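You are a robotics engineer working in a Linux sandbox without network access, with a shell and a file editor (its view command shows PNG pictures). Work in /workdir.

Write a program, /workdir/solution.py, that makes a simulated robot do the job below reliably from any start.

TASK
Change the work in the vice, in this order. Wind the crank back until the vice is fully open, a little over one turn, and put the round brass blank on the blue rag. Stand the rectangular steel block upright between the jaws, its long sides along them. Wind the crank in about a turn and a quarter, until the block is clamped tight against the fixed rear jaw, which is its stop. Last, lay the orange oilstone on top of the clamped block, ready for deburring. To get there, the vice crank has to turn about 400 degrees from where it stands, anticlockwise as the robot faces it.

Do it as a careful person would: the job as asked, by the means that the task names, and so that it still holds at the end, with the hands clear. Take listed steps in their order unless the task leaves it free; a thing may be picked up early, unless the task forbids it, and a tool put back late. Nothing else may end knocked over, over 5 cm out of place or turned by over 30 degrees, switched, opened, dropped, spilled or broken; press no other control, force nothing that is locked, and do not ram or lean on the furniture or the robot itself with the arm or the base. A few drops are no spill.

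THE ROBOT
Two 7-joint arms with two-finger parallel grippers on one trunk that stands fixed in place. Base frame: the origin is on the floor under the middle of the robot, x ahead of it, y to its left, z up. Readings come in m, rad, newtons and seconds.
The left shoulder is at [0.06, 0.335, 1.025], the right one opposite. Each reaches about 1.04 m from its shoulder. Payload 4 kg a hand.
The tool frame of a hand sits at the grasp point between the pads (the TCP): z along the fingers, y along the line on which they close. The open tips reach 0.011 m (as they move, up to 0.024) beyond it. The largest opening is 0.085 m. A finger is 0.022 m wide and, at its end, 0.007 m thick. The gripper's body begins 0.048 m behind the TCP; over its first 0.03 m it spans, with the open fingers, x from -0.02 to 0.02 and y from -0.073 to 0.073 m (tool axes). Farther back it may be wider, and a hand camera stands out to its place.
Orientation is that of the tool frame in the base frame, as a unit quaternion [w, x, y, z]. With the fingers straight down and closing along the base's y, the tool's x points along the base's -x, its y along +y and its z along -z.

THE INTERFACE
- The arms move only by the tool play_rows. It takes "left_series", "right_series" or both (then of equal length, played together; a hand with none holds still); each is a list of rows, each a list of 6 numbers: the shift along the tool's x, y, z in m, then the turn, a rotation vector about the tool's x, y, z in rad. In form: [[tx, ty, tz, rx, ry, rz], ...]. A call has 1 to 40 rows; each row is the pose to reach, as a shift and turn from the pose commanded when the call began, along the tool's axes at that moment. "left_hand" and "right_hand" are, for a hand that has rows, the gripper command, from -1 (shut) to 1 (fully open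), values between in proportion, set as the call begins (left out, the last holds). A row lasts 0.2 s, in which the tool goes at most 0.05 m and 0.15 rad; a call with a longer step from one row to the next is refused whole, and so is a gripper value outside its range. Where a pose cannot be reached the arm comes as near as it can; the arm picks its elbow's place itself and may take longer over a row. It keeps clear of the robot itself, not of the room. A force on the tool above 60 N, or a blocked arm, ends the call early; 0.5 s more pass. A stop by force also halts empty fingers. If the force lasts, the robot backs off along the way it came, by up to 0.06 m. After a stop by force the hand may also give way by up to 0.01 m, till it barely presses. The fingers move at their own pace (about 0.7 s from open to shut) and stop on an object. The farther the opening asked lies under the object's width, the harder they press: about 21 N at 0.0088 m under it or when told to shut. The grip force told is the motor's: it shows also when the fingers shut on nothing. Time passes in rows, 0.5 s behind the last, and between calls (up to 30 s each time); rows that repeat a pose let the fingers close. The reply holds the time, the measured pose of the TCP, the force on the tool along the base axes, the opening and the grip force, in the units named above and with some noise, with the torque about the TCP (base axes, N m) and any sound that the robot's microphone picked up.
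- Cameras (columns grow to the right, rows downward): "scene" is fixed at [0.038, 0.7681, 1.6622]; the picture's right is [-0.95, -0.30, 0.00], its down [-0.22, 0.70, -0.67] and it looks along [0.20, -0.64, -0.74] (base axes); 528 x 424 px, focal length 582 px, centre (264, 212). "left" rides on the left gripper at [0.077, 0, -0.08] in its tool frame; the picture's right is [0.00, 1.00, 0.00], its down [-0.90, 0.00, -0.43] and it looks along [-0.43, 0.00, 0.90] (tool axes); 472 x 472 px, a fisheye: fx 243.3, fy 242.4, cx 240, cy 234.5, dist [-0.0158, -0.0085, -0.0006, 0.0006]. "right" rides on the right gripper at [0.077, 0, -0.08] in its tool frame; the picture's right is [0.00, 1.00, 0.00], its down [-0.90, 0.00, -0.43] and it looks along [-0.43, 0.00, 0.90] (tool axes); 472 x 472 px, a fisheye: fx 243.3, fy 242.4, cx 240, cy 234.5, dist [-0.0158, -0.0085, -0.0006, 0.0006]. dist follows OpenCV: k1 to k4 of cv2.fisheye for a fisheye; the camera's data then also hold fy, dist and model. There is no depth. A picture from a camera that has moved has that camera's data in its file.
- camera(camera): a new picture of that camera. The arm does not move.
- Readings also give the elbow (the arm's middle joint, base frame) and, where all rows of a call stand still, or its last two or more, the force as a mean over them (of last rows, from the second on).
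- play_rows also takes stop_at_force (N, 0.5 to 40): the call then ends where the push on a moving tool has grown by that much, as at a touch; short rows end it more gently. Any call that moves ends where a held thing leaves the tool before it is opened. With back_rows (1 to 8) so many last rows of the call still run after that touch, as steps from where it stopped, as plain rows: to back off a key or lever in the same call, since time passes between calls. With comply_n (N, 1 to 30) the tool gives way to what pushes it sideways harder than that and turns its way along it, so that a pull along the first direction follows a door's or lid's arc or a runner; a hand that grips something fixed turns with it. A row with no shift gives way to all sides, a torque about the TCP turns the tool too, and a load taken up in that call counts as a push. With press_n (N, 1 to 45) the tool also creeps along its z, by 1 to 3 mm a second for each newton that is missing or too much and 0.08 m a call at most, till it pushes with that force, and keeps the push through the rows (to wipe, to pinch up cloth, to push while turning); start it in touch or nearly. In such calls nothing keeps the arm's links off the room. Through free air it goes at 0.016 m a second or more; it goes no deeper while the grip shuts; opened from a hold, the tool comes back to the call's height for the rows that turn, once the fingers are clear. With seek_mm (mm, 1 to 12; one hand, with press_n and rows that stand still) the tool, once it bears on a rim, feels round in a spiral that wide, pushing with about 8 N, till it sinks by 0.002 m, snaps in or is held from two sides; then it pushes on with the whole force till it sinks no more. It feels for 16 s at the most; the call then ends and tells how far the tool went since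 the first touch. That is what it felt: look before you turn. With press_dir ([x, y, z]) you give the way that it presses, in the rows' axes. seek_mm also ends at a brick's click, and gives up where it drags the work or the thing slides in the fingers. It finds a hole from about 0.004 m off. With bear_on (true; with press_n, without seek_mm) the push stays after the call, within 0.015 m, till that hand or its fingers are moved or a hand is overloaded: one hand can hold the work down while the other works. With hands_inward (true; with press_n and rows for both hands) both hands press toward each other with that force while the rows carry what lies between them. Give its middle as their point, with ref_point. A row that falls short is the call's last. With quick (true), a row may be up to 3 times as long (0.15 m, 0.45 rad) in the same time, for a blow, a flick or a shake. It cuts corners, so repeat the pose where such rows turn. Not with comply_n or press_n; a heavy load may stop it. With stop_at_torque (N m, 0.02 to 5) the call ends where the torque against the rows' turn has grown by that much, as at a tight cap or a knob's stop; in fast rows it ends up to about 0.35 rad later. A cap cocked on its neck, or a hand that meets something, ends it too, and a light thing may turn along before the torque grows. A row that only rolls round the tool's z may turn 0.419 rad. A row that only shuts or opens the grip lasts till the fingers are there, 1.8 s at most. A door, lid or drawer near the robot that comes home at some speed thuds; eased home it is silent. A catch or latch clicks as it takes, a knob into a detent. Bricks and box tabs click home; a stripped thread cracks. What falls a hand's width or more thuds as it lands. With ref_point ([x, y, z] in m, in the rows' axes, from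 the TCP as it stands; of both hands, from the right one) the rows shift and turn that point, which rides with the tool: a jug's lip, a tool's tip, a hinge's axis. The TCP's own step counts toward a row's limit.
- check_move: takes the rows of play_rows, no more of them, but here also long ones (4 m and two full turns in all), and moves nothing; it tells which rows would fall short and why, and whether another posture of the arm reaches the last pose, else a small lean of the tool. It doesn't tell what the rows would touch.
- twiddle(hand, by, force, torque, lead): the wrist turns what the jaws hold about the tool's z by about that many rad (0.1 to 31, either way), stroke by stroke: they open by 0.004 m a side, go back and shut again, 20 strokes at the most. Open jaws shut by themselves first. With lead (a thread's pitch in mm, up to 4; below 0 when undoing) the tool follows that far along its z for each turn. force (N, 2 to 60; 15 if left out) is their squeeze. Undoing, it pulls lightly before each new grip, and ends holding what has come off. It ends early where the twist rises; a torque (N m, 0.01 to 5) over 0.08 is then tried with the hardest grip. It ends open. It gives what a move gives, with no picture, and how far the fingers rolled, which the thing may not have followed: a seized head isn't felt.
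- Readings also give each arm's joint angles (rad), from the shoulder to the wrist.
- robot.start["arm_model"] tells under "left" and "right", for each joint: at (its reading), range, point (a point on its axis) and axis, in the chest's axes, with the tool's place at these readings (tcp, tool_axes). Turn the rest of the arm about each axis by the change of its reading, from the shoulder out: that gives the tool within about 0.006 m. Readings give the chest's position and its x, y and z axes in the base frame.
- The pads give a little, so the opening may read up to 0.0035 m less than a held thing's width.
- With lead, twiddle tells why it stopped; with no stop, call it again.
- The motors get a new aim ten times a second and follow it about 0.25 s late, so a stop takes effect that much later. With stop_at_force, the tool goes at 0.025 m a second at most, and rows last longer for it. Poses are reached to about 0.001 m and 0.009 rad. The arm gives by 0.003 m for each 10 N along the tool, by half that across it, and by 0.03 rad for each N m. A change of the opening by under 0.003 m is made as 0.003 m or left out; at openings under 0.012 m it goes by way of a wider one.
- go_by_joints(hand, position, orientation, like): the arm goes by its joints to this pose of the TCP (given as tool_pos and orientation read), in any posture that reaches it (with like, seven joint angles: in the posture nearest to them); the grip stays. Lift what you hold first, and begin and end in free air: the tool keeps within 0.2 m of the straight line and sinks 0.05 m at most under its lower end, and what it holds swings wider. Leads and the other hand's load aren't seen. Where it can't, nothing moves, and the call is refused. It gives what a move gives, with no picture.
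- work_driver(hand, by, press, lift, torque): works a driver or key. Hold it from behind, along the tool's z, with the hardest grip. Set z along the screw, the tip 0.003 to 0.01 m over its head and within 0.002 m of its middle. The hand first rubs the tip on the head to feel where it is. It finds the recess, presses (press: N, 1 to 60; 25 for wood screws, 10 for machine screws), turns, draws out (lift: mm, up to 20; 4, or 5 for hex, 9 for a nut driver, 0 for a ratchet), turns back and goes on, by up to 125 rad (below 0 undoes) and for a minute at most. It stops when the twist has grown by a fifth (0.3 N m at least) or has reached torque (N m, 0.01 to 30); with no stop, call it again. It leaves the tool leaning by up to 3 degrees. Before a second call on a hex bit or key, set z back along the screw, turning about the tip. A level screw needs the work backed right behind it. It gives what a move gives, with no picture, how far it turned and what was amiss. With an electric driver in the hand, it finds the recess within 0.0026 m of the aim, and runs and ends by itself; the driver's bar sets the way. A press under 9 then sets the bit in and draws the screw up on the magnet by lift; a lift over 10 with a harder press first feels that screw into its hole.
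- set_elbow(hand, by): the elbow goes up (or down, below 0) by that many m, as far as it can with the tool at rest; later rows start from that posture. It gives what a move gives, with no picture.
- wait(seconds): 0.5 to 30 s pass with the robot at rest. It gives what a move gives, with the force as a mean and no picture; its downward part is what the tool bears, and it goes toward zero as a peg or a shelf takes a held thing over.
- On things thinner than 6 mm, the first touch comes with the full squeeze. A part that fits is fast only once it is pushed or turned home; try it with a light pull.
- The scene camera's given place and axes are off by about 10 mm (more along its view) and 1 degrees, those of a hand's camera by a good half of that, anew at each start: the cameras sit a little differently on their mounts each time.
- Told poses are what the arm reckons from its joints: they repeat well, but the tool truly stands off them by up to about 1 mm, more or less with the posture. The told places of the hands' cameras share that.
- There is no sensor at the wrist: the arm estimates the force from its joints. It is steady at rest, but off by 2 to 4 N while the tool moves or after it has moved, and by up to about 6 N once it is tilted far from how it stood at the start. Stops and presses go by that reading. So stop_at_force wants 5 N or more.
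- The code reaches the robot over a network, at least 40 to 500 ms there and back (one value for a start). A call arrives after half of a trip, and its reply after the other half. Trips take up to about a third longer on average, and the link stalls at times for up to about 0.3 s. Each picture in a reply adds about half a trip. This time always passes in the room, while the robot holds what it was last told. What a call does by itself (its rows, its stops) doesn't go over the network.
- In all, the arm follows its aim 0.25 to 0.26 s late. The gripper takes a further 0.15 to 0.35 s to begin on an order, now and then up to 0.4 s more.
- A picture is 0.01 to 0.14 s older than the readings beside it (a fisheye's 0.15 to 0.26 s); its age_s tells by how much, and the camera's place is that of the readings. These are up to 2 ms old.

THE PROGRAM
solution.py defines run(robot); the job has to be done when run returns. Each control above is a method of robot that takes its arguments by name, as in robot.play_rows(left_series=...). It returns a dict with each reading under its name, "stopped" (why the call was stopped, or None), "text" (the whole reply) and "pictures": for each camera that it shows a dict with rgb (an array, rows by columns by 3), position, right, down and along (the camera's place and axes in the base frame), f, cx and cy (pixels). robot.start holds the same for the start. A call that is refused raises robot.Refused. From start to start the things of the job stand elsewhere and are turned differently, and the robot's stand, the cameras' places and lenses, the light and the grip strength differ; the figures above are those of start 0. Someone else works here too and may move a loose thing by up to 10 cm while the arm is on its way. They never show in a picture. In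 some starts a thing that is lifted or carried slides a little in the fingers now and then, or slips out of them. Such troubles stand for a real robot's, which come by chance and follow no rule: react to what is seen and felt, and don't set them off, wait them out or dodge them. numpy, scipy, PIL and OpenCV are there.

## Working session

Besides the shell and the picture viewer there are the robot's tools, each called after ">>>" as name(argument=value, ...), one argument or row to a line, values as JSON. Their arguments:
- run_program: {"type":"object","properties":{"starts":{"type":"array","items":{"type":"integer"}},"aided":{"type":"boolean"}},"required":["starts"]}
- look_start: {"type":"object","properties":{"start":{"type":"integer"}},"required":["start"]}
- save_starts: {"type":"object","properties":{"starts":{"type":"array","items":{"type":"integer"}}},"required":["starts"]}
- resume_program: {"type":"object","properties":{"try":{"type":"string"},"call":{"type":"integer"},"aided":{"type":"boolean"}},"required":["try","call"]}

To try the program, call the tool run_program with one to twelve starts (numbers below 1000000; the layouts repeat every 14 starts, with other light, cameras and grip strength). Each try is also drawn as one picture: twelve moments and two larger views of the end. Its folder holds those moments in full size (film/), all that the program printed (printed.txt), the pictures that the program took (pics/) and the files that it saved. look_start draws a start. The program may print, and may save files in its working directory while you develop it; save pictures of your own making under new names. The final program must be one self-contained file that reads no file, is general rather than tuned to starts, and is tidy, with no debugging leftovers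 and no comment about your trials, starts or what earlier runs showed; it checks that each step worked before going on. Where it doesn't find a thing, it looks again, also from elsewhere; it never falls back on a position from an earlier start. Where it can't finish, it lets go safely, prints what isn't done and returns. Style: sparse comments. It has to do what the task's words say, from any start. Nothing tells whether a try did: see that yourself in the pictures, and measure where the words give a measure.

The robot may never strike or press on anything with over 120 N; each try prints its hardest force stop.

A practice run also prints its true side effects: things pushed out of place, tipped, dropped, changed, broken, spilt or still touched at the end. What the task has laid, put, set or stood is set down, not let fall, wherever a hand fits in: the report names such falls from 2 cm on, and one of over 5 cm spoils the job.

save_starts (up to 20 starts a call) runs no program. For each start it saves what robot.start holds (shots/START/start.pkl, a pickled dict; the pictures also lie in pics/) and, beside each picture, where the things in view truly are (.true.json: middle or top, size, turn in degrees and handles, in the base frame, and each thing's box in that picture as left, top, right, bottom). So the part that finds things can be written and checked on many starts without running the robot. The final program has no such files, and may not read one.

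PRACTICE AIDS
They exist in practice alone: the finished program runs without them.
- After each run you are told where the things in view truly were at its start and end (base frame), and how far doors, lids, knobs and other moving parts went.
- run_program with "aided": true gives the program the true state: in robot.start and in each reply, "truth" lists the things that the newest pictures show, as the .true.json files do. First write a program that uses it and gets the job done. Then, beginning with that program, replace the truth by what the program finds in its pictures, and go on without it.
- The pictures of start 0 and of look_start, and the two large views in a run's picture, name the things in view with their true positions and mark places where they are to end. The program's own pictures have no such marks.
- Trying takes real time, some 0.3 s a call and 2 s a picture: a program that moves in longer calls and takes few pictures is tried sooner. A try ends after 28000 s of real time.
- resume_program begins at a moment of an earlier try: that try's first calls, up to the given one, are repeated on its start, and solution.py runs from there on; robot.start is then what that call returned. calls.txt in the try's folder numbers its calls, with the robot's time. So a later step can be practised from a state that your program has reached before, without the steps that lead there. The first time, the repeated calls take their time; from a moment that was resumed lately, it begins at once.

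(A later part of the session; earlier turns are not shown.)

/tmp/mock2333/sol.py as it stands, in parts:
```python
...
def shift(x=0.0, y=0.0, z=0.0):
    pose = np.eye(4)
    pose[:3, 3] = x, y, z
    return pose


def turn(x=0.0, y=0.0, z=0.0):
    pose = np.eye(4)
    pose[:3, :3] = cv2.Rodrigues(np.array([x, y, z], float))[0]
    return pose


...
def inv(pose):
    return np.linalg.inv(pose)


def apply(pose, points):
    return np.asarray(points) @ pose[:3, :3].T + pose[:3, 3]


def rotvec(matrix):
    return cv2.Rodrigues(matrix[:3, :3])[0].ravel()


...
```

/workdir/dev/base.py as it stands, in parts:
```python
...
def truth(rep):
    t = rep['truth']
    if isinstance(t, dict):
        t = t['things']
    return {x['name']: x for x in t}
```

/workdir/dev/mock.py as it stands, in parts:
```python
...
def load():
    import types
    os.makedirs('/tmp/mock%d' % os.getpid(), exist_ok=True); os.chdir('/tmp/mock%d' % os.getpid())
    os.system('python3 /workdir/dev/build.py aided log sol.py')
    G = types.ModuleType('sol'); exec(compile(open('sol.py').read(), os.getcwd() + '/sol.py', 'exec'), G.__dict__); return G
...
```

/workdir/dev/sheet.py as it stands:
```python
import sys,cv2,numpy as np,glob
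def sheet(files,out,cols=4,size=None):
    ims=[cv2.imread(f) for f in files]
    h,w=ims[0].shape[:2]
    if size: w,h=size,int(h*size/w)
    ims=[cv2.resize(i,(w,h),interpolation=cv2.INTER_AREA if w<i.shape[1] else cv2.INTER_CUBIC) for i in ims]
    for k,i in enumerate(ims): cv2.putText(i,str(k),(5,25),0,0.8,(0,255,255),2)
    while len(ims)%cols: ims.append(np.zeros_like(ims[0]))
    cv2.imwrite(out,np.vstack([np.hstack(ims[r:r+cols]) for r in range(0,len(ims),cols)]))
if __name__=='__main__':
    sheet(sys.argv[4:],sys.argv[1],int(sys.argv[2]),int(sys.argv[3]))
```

```bash
cd /workdir && for r in 22 24 25 27; do echo "== $r"; grep -E "truth:|^> (pick|bring)|left the tool|^!|reach" runs/011_start$r/log.txt | cut -c1-150 ; done; grep -n -B22 -A14 "left the tool" runs/011_start24/log.txt | cut -c1-170
```

```text
== 22
> bring blank
> pick_and_place blank
   truth: short brass blank [0.405, 0.193, 0.925] 180.0 -> [0.417, 0.43, 0.913] -151.0 90
   truth: short brass blank [0.417, 0.429, 0.914] -151.0 -> [0.418, 0.43, 0.891] -151.0 90
   truth: short brass blank [0.418, 0.43, 0.891] -151.0 -> [0.418, 0.429, 0.883] -151.0 90
> bring block
> pick_and_place block
   truth: milled steel block [0.586, 0.251, 0.89] -96.0 -> [0.401, 0.171, 0.995] -90.0 0
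   truth: milled steel block [0.401, 0.17, 0.995] -90.0 -> [0.4, 0.17, 0.939] -90.0 0
   truth: milled steel block [0.4, 0.17, 0.939] -90.0 -> [0.401, 0.17, 0.935] -90.0 0
> bring stone
> pick_and_place stone
213 470.5 play_rows {'right_series': 15} p [0.55, 0.0762, 0.9506] F [-1.2, -0.2, -0.6] gap 0.0 crank 459.4 stopped in row 5 (right hand): the held thi
> pick_and_place stone
   truth: oilstone [0.55, 0.077, 0.872] 56.0 -> [0.405, 0.17, 1.001] 90.0 0
   truth: oilstone [0.405, 0.17, 1.001] 90.0 -> [0.405, 0.17, 0.979] 90.0 0
== 24
> bring blank
> pick_and_place blank
   truth: short brass blank [0.423, -0.079, 0.925] 135.0 -> [0.599, 0.08, 0.909] 135.0 90
   truth: short brass blank [0.599, 0.08, 0.909] 135.0 -> [0.6, 0.08, 0.886] 135.0 90
   truth: short brass blank [0.6, 0.08, 0.886] 135.0 -> [0.6, 0.08, 0.882] 135.0 90
> bring block
> pick_and_place block
   truth: milled steel block [0.614, -0.173, 0.89] 151.0 -> [0.566, -0.147, 0.89] 159.0 0
126 239.5 play_rows {'right_series': 16} p [0.526, -0.1401, 1.016] F [-2.1, -0.2, -0.5] gap 0.0012 crank 0.6 stopped in row 10 (right hand): the held 
> pick_and_place block
   truth: milled steel block [0.566, -0.147, 0.89] 159.0 -> [0.404, -0.093, 0.988] -135.0 0
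   truth: milled steel block [0.404, -0.093, 0.988] -135.0 -> [0.404, -0.093, 0.936] -135.0 0
> bring stone
> pick_and_place stone
   truth: oilstone [0.608, -0.419, 0.872] 60.0 -> [0.407, -0.096, 1.002] -135.0 1
   truth: oilstone [0.407, -0.096, 1.002] -135.0 -> [0.407, -0.097, 0.982] -135.0 1
   truth: oilstone [0.407, -0.097, 0.982] -135.0 -> [0.407, -0.097, 0.977] -135.0 1
== 25
> bring blank
> pick_and_place blank
   truth: short brass blank [0.355, -0.157, 0.925] 180.0 -> [0.367, 0.08, 0.914] -150.0 90
   truth: short brass blank [0.367, 0.08, 0.914] -149.0 -> [0.368, 0.08, 0.891] -149.0 90
   truth: short brass blank [0.368, 0.08, 0.891] -149.0 -> [0.368, 0.08, 0.883] -149.0 90
> bring block
> pick_and_place block
   truth: milled steel block [0.503, -0.092, 0.89] -54.0 -> [0.503, -0.165, 0.89] -55.0 0
> pick_and_place block
   truth: milled steel block [0.503, -0.165, 0.89] -55.0 -> [0.353, -0.181, 0.994] -90.0 0
   truth: milled steel block [0.351, -0.18, 0.994] -90.0 -> [0.352, -0.18, 0.943] -90.0 0
   truth: milled steel block [0.352, -0.18, 0.943] -90.0 -> [0.352, -0.181, 0.936] -90.0 0
> bring stone
> pick_and_place stone
   truth: oilstone [0.557, -0.243, 0.872] 89.0 -> [0.356, -0.18, 1.006] 90.0 0
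   truth: oilstone [0.356, -0.18, 1.006] 90.0 -> [0.355, -0.18, 0.986] 90.0 0
   truth: oilstone [0.355, -0.18, 0.986] 90.0 -> [0.356, -0.18, 0.977] 90.0 0
== 27
> bring blank
> pick_and_place blank
   truth: short brass blank [0.564, -0.008, 0.925] 135.0 -> [0.741, 0.15, 0.913] 166.0 90
   truth: short brass blank [0.741, 0.15, 0.914] 166.0 -> [0.741, 0.15, 0.89] 166.0 90
   truth: short brass blank [0.741, 0.15, 0.89] 166.0 -> [0.742, 0.15, 0.882] 166.0 90
> bring block
> pick_and_place block
   truth: milled steel block [0.751, -0.139, 0.89] -171.0 -> [0.814, -0.171, 0.89] -173.0 0
> pick_and_place block
   truth: milled steel block [0.814, -0.171, 0.89] -173.0 -> [0.546, -0.023, 0.99] -135.0 1
   truth: milled steel block [0.546, -0.023, 0.99] -135.0 -> [0.546, -0.023, 0.994] -135.0 1
   truth: milled steel block [0.546, -0.023, 0.994] -135.0 -> [0.546, -0.023, 0.939] -135.0 1
   truth: milled steel block [0.546, -0.023, 0.939] -135.0 -> [0.545, -0.023, 0.935] -135.0 0
> bring stone
> pick_and_place stone
   truth: oilstone [0.632, -0.132, 0.872] 79.0 -> [0.55, -0.024, 1.005] 45.0 0
   truth: oilstone [0.549, -0.024, 1.005] 45.0 -> [0.549, -0.024, 0.985] 45.0 0
   truth: oilstone [0.549, -0.024, 0.985] 45.0 -> [0.549, -0.024, 0.977] 45.0 0
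171-114 221.4 play_rows {'right_series': 1, 'right_hand': 1.0} p [0.5434, 0.1124, 1.0166] F [-1.0, 0.3, -0.2] gap 0.0852 crank 0.6  
172-115 221.4 camera {'camera': 'right'} crank 0.6  
173-   shot 19 right ['bring', 'locate', 'look_at']
174-> bring block
175-> pick_and_place block
176-> hover block
177-   plan right 0.07 open 0.085 tilt [10. 10.] dz 0.0146 way 16 cost 0.95 0.4s
178-> park left
179-116 225.4 go_by_joints {} p [0.6007, -0.1884, 1.1055] F [-1.3, 1.1, 0.3] gap 0.0852 crank 0.6  
180-117 226.7 go_by_joints {} p [0.6062, -0.187, 0.9932] F [0.1, -0.8, -0.3] gap 0.0852 crank 0.6  
181-118 227.5 play_rows {'right_series': 1, 'right_hand': 1.0} p [0.6063, -0.1872, 0.9928] F [-0.6, -1.0, -0.5] gap 0.0852 crank 0.6  
182-119 227.5 camera {'camera': 'right'} crank 0.6  
183-   shot 20 right ['bring', 'pick_and_place', 'hover']
184-   plan right 0.07 open 0.085 tilt [10. 10.] dz 0.0146 way 16 cost 0.95 0.4s
185-120 228.9 play_rows {'right_series': 1} p [0.6063, -0.1872, 0.9929] F [-0.6, -1.0, -0.6] gap 0.0852 crank 0.6  
186-121 229.7 play_rows {'right_series': 1, 'right_hand': 1.0} p [0.6063, -0.1872, 0.9929] F [-0.6, -1.0, -0.5] gap 0.0852 crank 0.6  
187-122 234.0 play_rows {'right_series': 18, 'stop_at_force': 8} p [0.6134, -0.1735, 0.9044] F [-0.8, 0.3, 0.4] gap 0.0852 crank 0.6  
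188-123 235.1 wait {'seconds': 0.5} crank 0.6  
189-124 235.1 camera {'camera': 'right'} crank 0.6  
190-   shot 21 right ['_run_code', 'bring', 'pick_and_place']
191-125 237.0 play_rows {'right_series': 1, 'right_hand': -1.0} p [0.6135, -0.1736, 0.9049] F [-3.4, 1.9, 1.3] gap 0.0701 crank 0.6  
192-   truth: milled steel block [0.614, -0.173, 0.89] 151.0 -> [0.566, -0.147, 0.89] 159.0 0
193:126 239.5 play_rows {'right_series': 16} p [0.526, -0.1401, 1.016] F [-2.1, -0.2, -0.5] gap 0.0012 crank 0.6 stopped in row 10 (right hand): the held thing left the t
194-127 241.2 play_rows {'right_series': 1, 'right_hand': 0.98} p [0.5259, -0.1399, 1.0162] F [-2.1, -0.2, -0.1] gap 0.084 crank 0.6  
195-128 242.8 play_rows {'right_series': 5} p [0.5267, -0.1523, 1.0844] F [0.1, 2.1, -0.8] gap 0.084 crank 0.6  
196-> locate block
197-> park left
198-129 244.9 go_by_joints {} p [0.494, -0.0833, 1.1308] F [-1.1, -0.6, 1.8] gap 0.084 crank 0.6  
199-130 245.7 play_rows {'right_series': 1, 'right_hand': 1.0} p [0.4941, -0.0833, 1.1307] F [-1.1, -0.7, 1.8] gap 0.084 crank 0.6  
200-131 245.7 camera {'camera': 'right'} crank 0.6  
201-   shot 22 right ['bring', 'locate', 'look_at']
202-> pick_and_place block
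203-> hover block
204-   plan right 0.04 open 0.064 tilt [0. 0.] dz 0.0322 way 17 cost 0.15 0.1s
205-> park left
206-132 249.5 go_by_joints {} p [0.5663, -0.1471, 1.0122] F [-1.7, 0.8, 1.3] gap 0.084 crank 0.6  
207-133 250.3 play_rows {'right_series': 1, 'right_hand': 1.0} p [0.5662, -0.1468, 1.0124] F [-1.7, 0.9, 1.2] gap 0.084 crank 0.6  
```

```bash
cd /workdir && for r in 25 27; do grep -B16 -A8 -E "truth: milled steel block \[0.(503, -0.092|751)" runs/011_start$r/log.txt | cut -c1-200; echo; done; grep -B9 -A3 "left the tool" runs/011_start22/log.txt | cut -c1-170; cat runs/011_start24/printed.txt | tail -5
```

```text
135 297.4 camera {'camera': 'left'} crank 0.0  
   shot 19 left ['bring', 'locate', 'look_at']
> bring block
> pick_and_place block
> hover block
   plan left 0.04 open 0.064 tilt [0. 0.] dz 0.0322 way 15 cost 0.15 0.2s
> park right
136 301.3 go_by_joints {} p [0.4084, -0.039, 1.0517] F [0.1, -0.9, 1.7] gap 0.0851 crank 0.0  
137 304.7 go_by_joints {} p [0.5017, -0.0907, 1.0728] F [0.2, -0.5, -1.4] gap 0.0851 crank 0.0  
138 305.9 go_by_joints {} p [0.5033, -0.0921, 1.0118] F [-0.2, -1.5, -0.4] gap 0.0851 crank 0.0  
139 306.8 play_rows {'left_series': 1, 'left_hand': 1.0} p [0.503, -0.092, 1.0126] F [-0.5, -1.4, -0.5] gap 0.0851 crank 0.0  
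140 306.8 camera {'camera': 'left'} crank 0.0  
   shot 20 left ['bring', 'pick_and_place', 'hover']
   plan left 0.04 open 0.064 tilt [0. 0.] dz 0.0322 way 15 cost 0.15 0.2s
141 308.3 play_rows {'left_series': 1} p [0.503, -0.092, 1.0125] F [-0.1, -1.6, -0.4] gap 0.0851 crank 0.0  
142 309.8 play_rows {'left_series': 1, 'left_hand': 0.51} p [0.503, -0.092, 1.0125] F [-0.2, -1.3, -0.5] gap 0.0644 crank 0.0  
   truth: milled steel block [0.503, -0.092, 0.89] -54.0 -> [0.503, -0.165, 0.89] -55.0 0
143 314.4 play_rows {'left_series': 19, 'stop_at_force': 8} p [0.5031, -0.0919, 0.9224] F [0.0, -1.2, 1.2] gap 0.0644 crank 0.0  
144 315.6 wait {'seconds': 0.5} crank 0.0  
145 315.6 camera {'camera': 'left'} crank 0.0  
   shot 21 left ['_run_code', 'bring', 'pick_and_place']
146 317.6 play_rows {'left_series': 1, 'left_hand': -1.0} p [0.5031, -0.0919, 0.9224] F [-0.1, -1.4, 1.1] gap 0.0 crank 0.0  
147 319.2 play_rows {'left_series': 1, 'left_hand': 0.27} p [0.5031, -0.0919, 0.9224] F [-0.2, -1.0, 1.3] gap 0.0543 crank 0.0  
148 320.9 play_rows {'left_series': 5} p [0.5034, -0.0917, 0.9924] F [0.8, -0.9, 0.3] gap 0.0543 crank 0.0  
> locate block

> bring block
> pick_and_place block
> hover block
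   plan right 0.04 open 0.064 tilt [10. 10.] dz 0.036 way 15 cost 0.70 0.2s
> park left
126 282.7 go_by_joints {} p [0.5163, 0.4594, 1.1501] F [1.9, -0.7, -1.2] gap 0.0852 crank 0.8  
127 284.9 go_by_joints {} p [0.253, 0.5252, 1.225] F [0.7, 0.3, 0.9] gap 0.0852 crank 0.8  
128 287.9 go_by_joints {} p [0.4863, -0.4994, 1.2851] F [0.0, 1.9, 0.5] gap 0.036 crank 0.8  
129 290.4 go_by_joints {} p [0.6556, -0.1631, 1.351] F [-2.1, -0.5, 2.1] gap 0.036 crank 0.8  
130 292.7 go_by_joints {} p [0.7338, -0.1421, 1.0145] F [-3.0, 1.1, 0.8] gap 0.036 crank 0.8  
131 294.4 play_rows {'right_series': 1, 'right_hand': 1.0} p [0.7338, -0.1421, 1.0148] F [-3.0, 1.0, 0.6] gap 0.0852 crank 0.8  
132 294.4 camera {'camera': 'right'} crank 0.8  
   shot 20 right ['bring', 'pick_and_place', 'hover']
   plan right 0.04 open 0.064 tilt [10. 10.] dz 0.032 way 15 cost 0.50 0.1s
133 296.1 play_rows {'right_series': 1} p [0.7338, -0.142, 1.011] F [-1.5, 0.9, 1.1] gap 0.0852 crank 0.8  
134 297.6 play_rows {'right_series': 1, 'right_hand': 0.51} p [0.7338, -0.1419, 1.0103] F [-1.1, 0.5, 1.4] gap 0.064 crank 0.8  
   truth: milled steel block [0.751, -0.139, 0.89] -171.0 -> [0.814, -0.171, 0.89] -173.0 0
135 302.1 play_rows {'right_series': 18, 'stop_at_force': 8} p [0.7488, -0.139, 0.9215] F [-1.5, -0.5, 1.3] gap 0.064 crank 0.8  
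136 303.6 wait {'seconds': 0.5} crank 0.8  
137 303.6 camera {'camera': 'right'} crank 0.8  
   shot 21 right ['_run_code', 'bring', 'pick_and_place']
138 306.1 play_rows {'right_series': 1, 'right_hand': -1.0} p [0.7488, -0.1392, 0.9223] F [-1.4, -0.2, 1.3] gap 0.0 crank 0.8  
139 307.9 play_rows {'right_series': 1, 'right_hand': 0.27} p [0.7488, -0.1392, 0.9223] F [-1.4, -0.2, 1.3] gap 0.0544 crank 0.8  
140 309.8 play_rows {'right_series': 5} p [0.7364, -0.1412, 0.9913] F [-1.4, 1.2, 1.1] gap 0.0544 crank 0.8  
> locate block

   shot 25 right ['bring', 'pick_and_place', 'hover']
   plan right 0.028 open 0.052 tilt [0. 0.] dz 0.0195 way 15 cost 0.35 0.1s
207 459.9 play_rows {'right_series': 1} p [0.5502, 0.076, 0.9816] F [-0.8, -0.2, 0.2] gap 0.0849 crank 459.4  
208 461.2 play_rows {'right_series': 1, 'right_hand': 0.22} p [0.5511, 0.0755, 0.9814] F [-1.8, 0.2, 0.0] gap 0.0521 crank 459.4  
209 465.5 play_rows {'right_series': 18, 'stop_at_force': 8} p [0.5512, 0.0757, 0.8913] F [-1.2, -0.4, 0.4] gap 0.0521 crank 459.4  
210 466.7 wait {'seconds': 0.5} crank 459.4  
211 466.7 camera {'camera': 'right'} crank 459.4  
   shot 26 right ['_run_code', 'bring', 'pick_and_place']
212 469.1 play_rows {'right_series': 1, 'right_hand': -1.0} p [0.5512, 0.0757, 0.8915] F [-2.6, -0.5, 0.2] gap 0.0279 crank 459.4  
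213 470.5 play_rows {'right_series': 15} p [0.55, 0.0762, 0.9506] F [-1.2, -0.2, -0.6] gap 0.0 crank 459.4 stopped in row 5 (right hand): the held thing left the tool; th
214 472.1 play_rows {'right_series': 1, 'right_hand': -0.01} p [0.5498, 0.0763, 0.9506] F [-1.2, -1.1, 0.1] gap 0.0418 crank 459.4  
215 473.8 play_rows {'right_series': 5} p [0.5493, 0.0756, 1.0204] F [-1.5, 0.9, 0.3] gap 0.0418 crank 459.4  
> locate stone
```

```bash
cd /workdir && ls runs/011_start24/pics | head -8; python3 dev/sheet.py dev/s.png 6 320 $(ls runs/011_start24/pics/*.png | grep -v 000_ | head -30)
```

```text
000_left.json
000_left.png
000_right.json
000_right.png
000_scene.json
000_scene.png
006_left.json
006_left.png
```

View /workdir/dev/s.png

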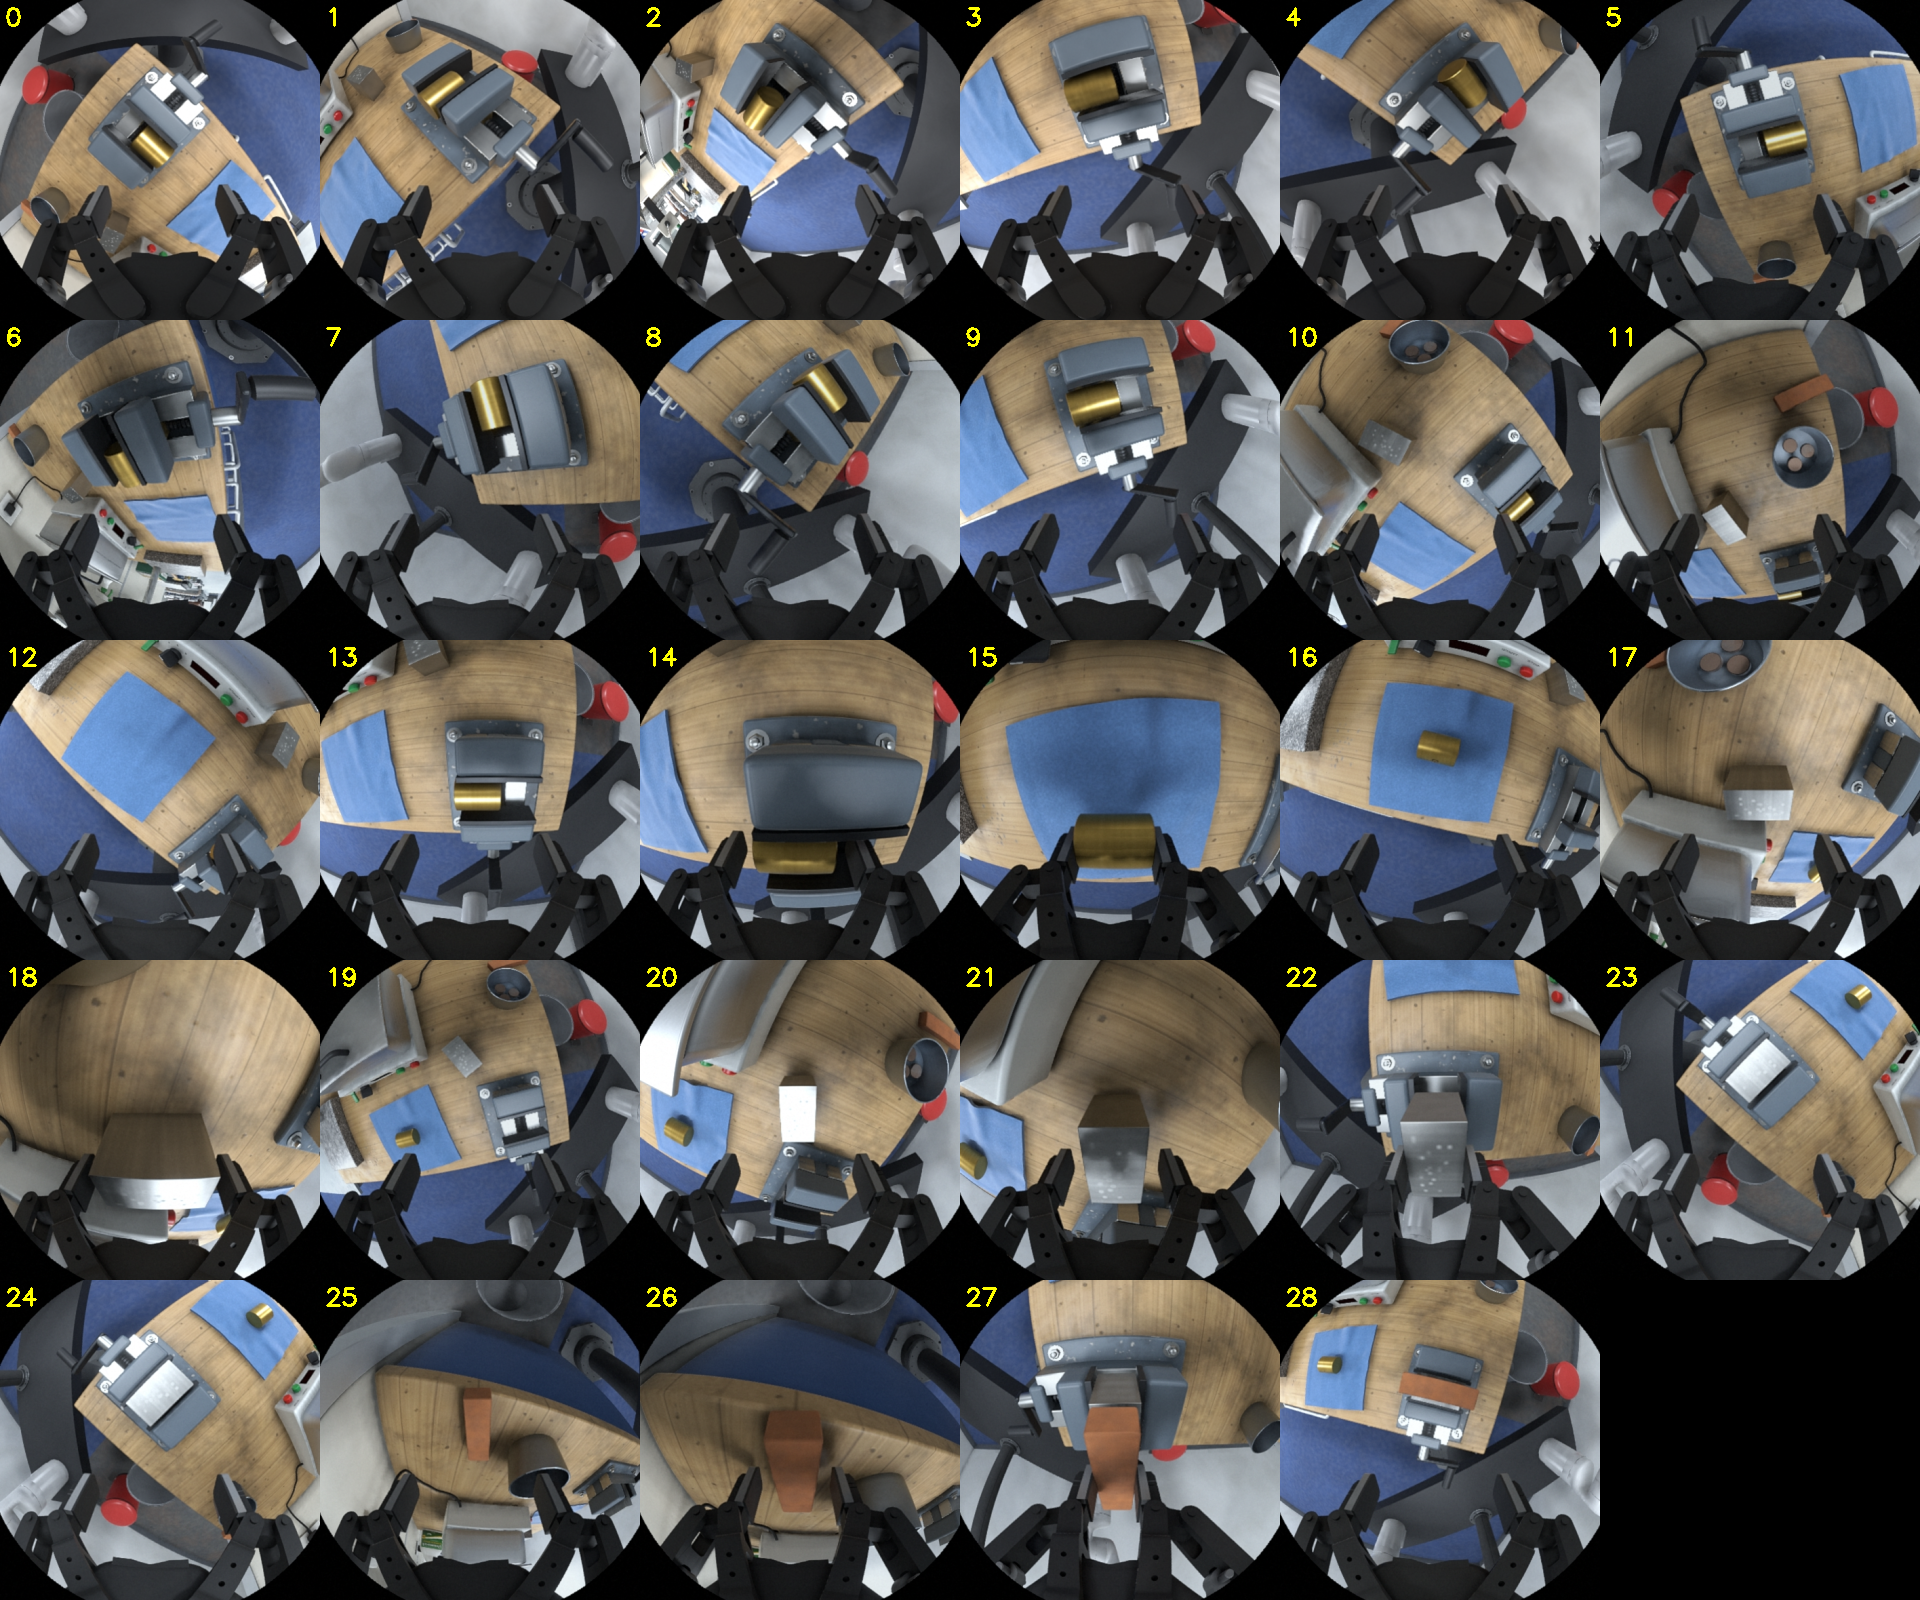

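```bash
cd /workdir && cat > dev/data.py <<'E'
import pickle, glob, sys, types, numpy as np, cv2, os
sys.path.insert(0, '/workdir/dev')
def module(*extra):
    src = ''.join(open(p).read() for p in sorted(glob.glob('/workdir/src/*.py')))
    f = '/tmp/sol%d.py' % os.getpid(); open(f, 'w').write(src)
    G = types.ModuleType('sol'); exec(compile(src, f, 'exec'), G.__dict__); return G
def shots(run): return [pickle.load(open(f, 'rb')) for f in sorted(glob.glob(f'{run}/shot*.pkl'))]
RUNS = sorted(glob.glob('/workdir/runs/010_*') + glob.glob('/workdir/runs/011_*'))
def true_vice(G, truth):
    j = truth['vice jaws']; return G.shift(j['top'][0], j['top'][1], 0.86) @ G.turn(z=np.radians(j['yaw'] + 90))
E
python3 - <<'E'
import sys; sys.path.insert(0,'/workdir/dev')
from data import *
G=module()
for r in RUNS[:6]:
    S=shots(r); print(r[-12:])
    for cam in ('left','right','scene'):
        L=[s for s in S if s['cam']==cam]
        p=L[0]['pic']
        if cam=='scene': print('  scene',p['rgb'].shape,p['f'],p['cx'],p['cy'],p.get('dist'),p.get('model')); continue
        rel=[];base=[]
        for s in L:
            p=s['pic'];C=G.shift(*p['position']);C[:3,:3]=np.array([p['right'],p['down'],p['along']]).T
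            X=G.inv(s['tool'])@C; rel.append(np.r_[X[:3,3]*1e3,np.degrees(G.rotvec(X))])
            base.append((C[:3,3]-G.apply(s['tool'],G.CAMERA_PLACE))*1e3)
        print('  ',cam,p['rgb'].shape,p['f'],p['fy'],p['cx'],p['cy'],np.mean(rel,0).round(1),np.std(rel,0).round(2),'base',np.mean(base,0).round(1),np.std(base,0).round(2))
print(S[5]['truth']['vice jaws'], S[5]['truth']['milled steel block'], S[5]['truth']['short brass blank'])
E
cat dev/ba1.py | tail -25; python3 -c "
import numpy as np
print(np.load('/workdir/runs/002_start4/fix1.npy'),np.load('/workdir/runs/006_start3/fix1.npy'))"
```

```text
s/010_start2
   left (472, 472, 3) 243.3 242.4 240.0 234.5 [ 76.8   0.4 -80.6 -20.  -20.   88.3] [1.01 0.76 0.29 0.11 0.07 0.03] base [-0.8  1.1  0.6] [0.17 0.1  0.18]
   right (472, 472, 3) 243.3 242.4 240.0 234.5 [ 77.3  -0.6 -81.  -20.  -20.   88.3] [1.16 1.49 0.24 0.05 0.07 0.04] base [1.6 1.2 1.1] [0.21 0.19 0.14]
  scene (424, 528, 3) 582.5 264.0 212.0 None None
s/010_start7
   left (472, 472, 3) 243.3 242.4 240.0 234.5 [ 77.1  -0.1 -80.4 -20.  -20.   88.3] [0.69 0.67 0.24 0.07 0.07 0.04] base [0.4 0.9 0.4] [0.18 0.12 0.1 ]
   right (472, 472, 3) 243.3 242.4 240.0 234.5 [ 77.   -0.  -80.7 -20.  -20.   88.4] [0.96 0.95 0.19 0.06 0.05 0.05] base [ 1.2 -0.7  0.6] [0.25 0.18 0.17]
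  scene (424, 528, 3) 489.2 264.0 212.0 None None
/011_start14
   left (472, 472, 3) 243.3 242.4 240.0 234.5 [ 76.5  -0.2 -80.5 -20.  -20.   88.4] [0.61 0.75 0.32 0.04 0.07 0.04] base [-0.6 -0.9  0.5] [0.11 0.14 0.24]
   right (472, 472, 3) 243.3 242.4 240.0 234.5 [ 77.6  -0.1 -80.7 -20.  -20.   88.4] [0.92 1.13 0.29 0.04 0.05 0.04] base [-1.2  1.   0.8] [0.14 0.15 0.19]
  scene (424, 528, 3) 447.9 264.0 212.0 None None
/011_start15
   left (472, 472, 3) 243.3 242.4 240.0 234.5 [ 77.4   0.3 -80.3 -20.  -20.   88.4] [0.58 0.86 0.34 0.05 0.07 0.06] base [-0.1 -1.2  0.5] [0.12 0.13 0.14]
   right (472, 472, 3) 243.3 242.4 240.0 234.5 [ 77.2   0.7 -80.7 -20.  -20.   88.4] [1.15 1.04 0.25 0.1  0.1  0.05] base [-1.7  0.2  0.8] [0.16 0.17 0.14]
  scene (424, 528, 3) 539.4 264.0 212.0 None None
/011_start17
   left (472, 472, 3) 243.3 242.4 240.0 234.5 [ 76.7   0.3 -80.5 -20.  -20.   88.4] [0.9  0.55 0.28 0.08 0.05 0.03] base [-0.1  1.1  0.6] [0.26 0.14 0.11]
   right (472, 472, 3) 243.3 242.4 240.0 234.5 [ 77.3  -0.4 -80.7 -20.  -19.9  88.4] [1.05 1.05 0.29 0.08 0.07 0.04] base [1.5 0.1 0.8] [0.17 0.19 0.19]
  scene (424, 528, 3) 582.5 264.0 212.0 None None
/011_start18
   left (472, 472, 3) 243.3 242.4 240.0 234.5 [ 76.6   0.2 -80.5 -20.  -20.   88.4] [0.94 0.71 0.26 0.08 0.09 0.05] base [-1.2 -0.4  0.5] [0.2  0.09 0.19]
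   right (472, 472, 3) 243.3 242.4 240.0 234.5 [ 77.3  -0.4 -80.8 -20.  -20.   88.4] [1.2  1.06 0.29 0.1  0.1  0.04] base [-0.5  1.6  0.9] [0.18 0.17 0.18]
  scene (424, 528, 3) 545.3 264.0 212.0 None None
{'name': 'vice jaws', 'top': [0.502, -0.13, 0.905], 'size': [0.08, 0.046], 'yaw': -90.0} {'name': 'milled steel block', 'centre': [0.67, -0.035, 0.89], 'size': [0.07, 0.04, 0.06], 'yaw': -60.0, 'tilt': 0, 'foot_top_z': [0.86, 0.92]} {'name': 'short brass blank', 'centre': [0.505, -0.107, 0.925], 'size': [0.04, 0.04, 0.05], 'yaw': 180.0, 'tilt': 90, 'foot_top_z': [0.901, 0.948]}
RT=np.array([[0,-0.903,-0.4297],[1,0,0],[0,-0.4297,0.903]])
P_tool=np.array([s['pose'][0]+c.R0@RT.T@np.array([0.077,0,-0.08]) for s,c in zip(S,cams)])
def res(x,keep,w):
    for c,a,b in zip(cams,P_told,P_tool):
        c.p0=a+(b-a)*(w if w is not None else x[8]);c.set(x)
    P=np.array([c.p for c in cams]);R=np.array([c.R for c in cams]);i,j,m=I[keep],J[keep],M[keep]
    la=cams[0].local((m[:,2:4]+x[6]-cams[0].c)*(1+x[7])+cams[0].c);lb=cams[0].local((m[:,4:6]+x[6]-cams[0].c)*(1+x[7])+cams[0].c)
    a=np.einsum('nij,nj->ni',R[i],la);b=np.einsum('nij,nj->ni',R[j],lb);t=P[i]-P[j];t/=np.linalg.norm(t,axis=1)[:,None]
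    n1=np.cross(t,a);n2=np.cross(t,b)
    return np.r_[243*np.sum(n1*b,1)/np.sqrt(np.sum(n1**2,1)+np.sum(n2**2,1)),x[6]*1,x[7]*50]
for w in [0,1,None]:
    x=np.zeros(9);keep=np.ones(len(M),bool)
    for fs in [3,1,0.5]:
        r=least_squares(res,x,args=(keep,w),loss='cauchy',f_scale=fs,x_scale=[0.01]*6+[1,.01,1]);x=r.x
        keep=abs(res(x,np.ones(len(M),bool),w)[:-2])<3
    print(w,np.round(x,5),np.median(abs(r.fun)),np.sum(abs(r.fun)<0.5),len(r.fun))
    # triangulate
    P=np.array([c.p for c in cams]);ok=abs(res(x,np.ones(len(M),bool),w)[:-2])<0.7
    Z=[]
    for m in M[ok]:
        ca,cb=cams[int(m[0])],cams[int(m[1])];a=ca.ray((m[2:4]+x[6]-ca.c)*(1+x[7])+ca.c);b=cb.ray((m[4:6]+x[6]-ca.c)*(1+x[7])+ca.c)
        if np.linalg.norm(np.cross(a,b))<0.25: continue
        t=np.linalg.lstsq(np.c_[a,-b],cb.p-ca.p,rcond=None)[0];Z.append(ca.p+a*t[0])
    Z=np.array(Z);z=Z[:,2];print(len(z),np.median(z[abs(z-0.86)<0.005]),np.std(z[abs(z-0.86)<0.005]),np.sum(abs(z-0.86)<0.005))
    np.save(sys.argv[1]+f'/fix{w}.npy',x)
[ 5.49388052e-04  3.78670138e-03 -2.16178864e-03 -1.45610844e-03
  7.00774749e-03 -1.81442209e-03 -6.40580660e-01 -5.91177587e-05
  0.00000000e+00] [ 7.93009737e-03  5.70724530e-03  8.27301952e-03 -8.82779496e-03
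  6.89674760e-04 -4.47483340e-03 -1.41704033e+00 -2.42748454e-03
  0.00000000e+00]
```

```bash
cd /workdir && python3 - <<'E'
import sys; sys.path.insert(0,'/workdir/dev')
from data import *
ims=[]
for r,k in (('011_start24',4),('011_start24',9),('011_start24',11),('011_start18',6),('011_start18',7),('011_start14',5)):
    s=shots('runs/'+r)[k]; im=s['pic']['rgb'][:330,50:430]
    ims.append(cv2.resize(im,None,fx=1.7,fy=1.7,interpolation=cv2.INTER_CUBIC))
cv2.imwrite('dev/s.png',np.vstack([np.hstack(ims[:3]),np.hstack(ims[3:])])[...,::-1])
E
```

```text
(no output)
```

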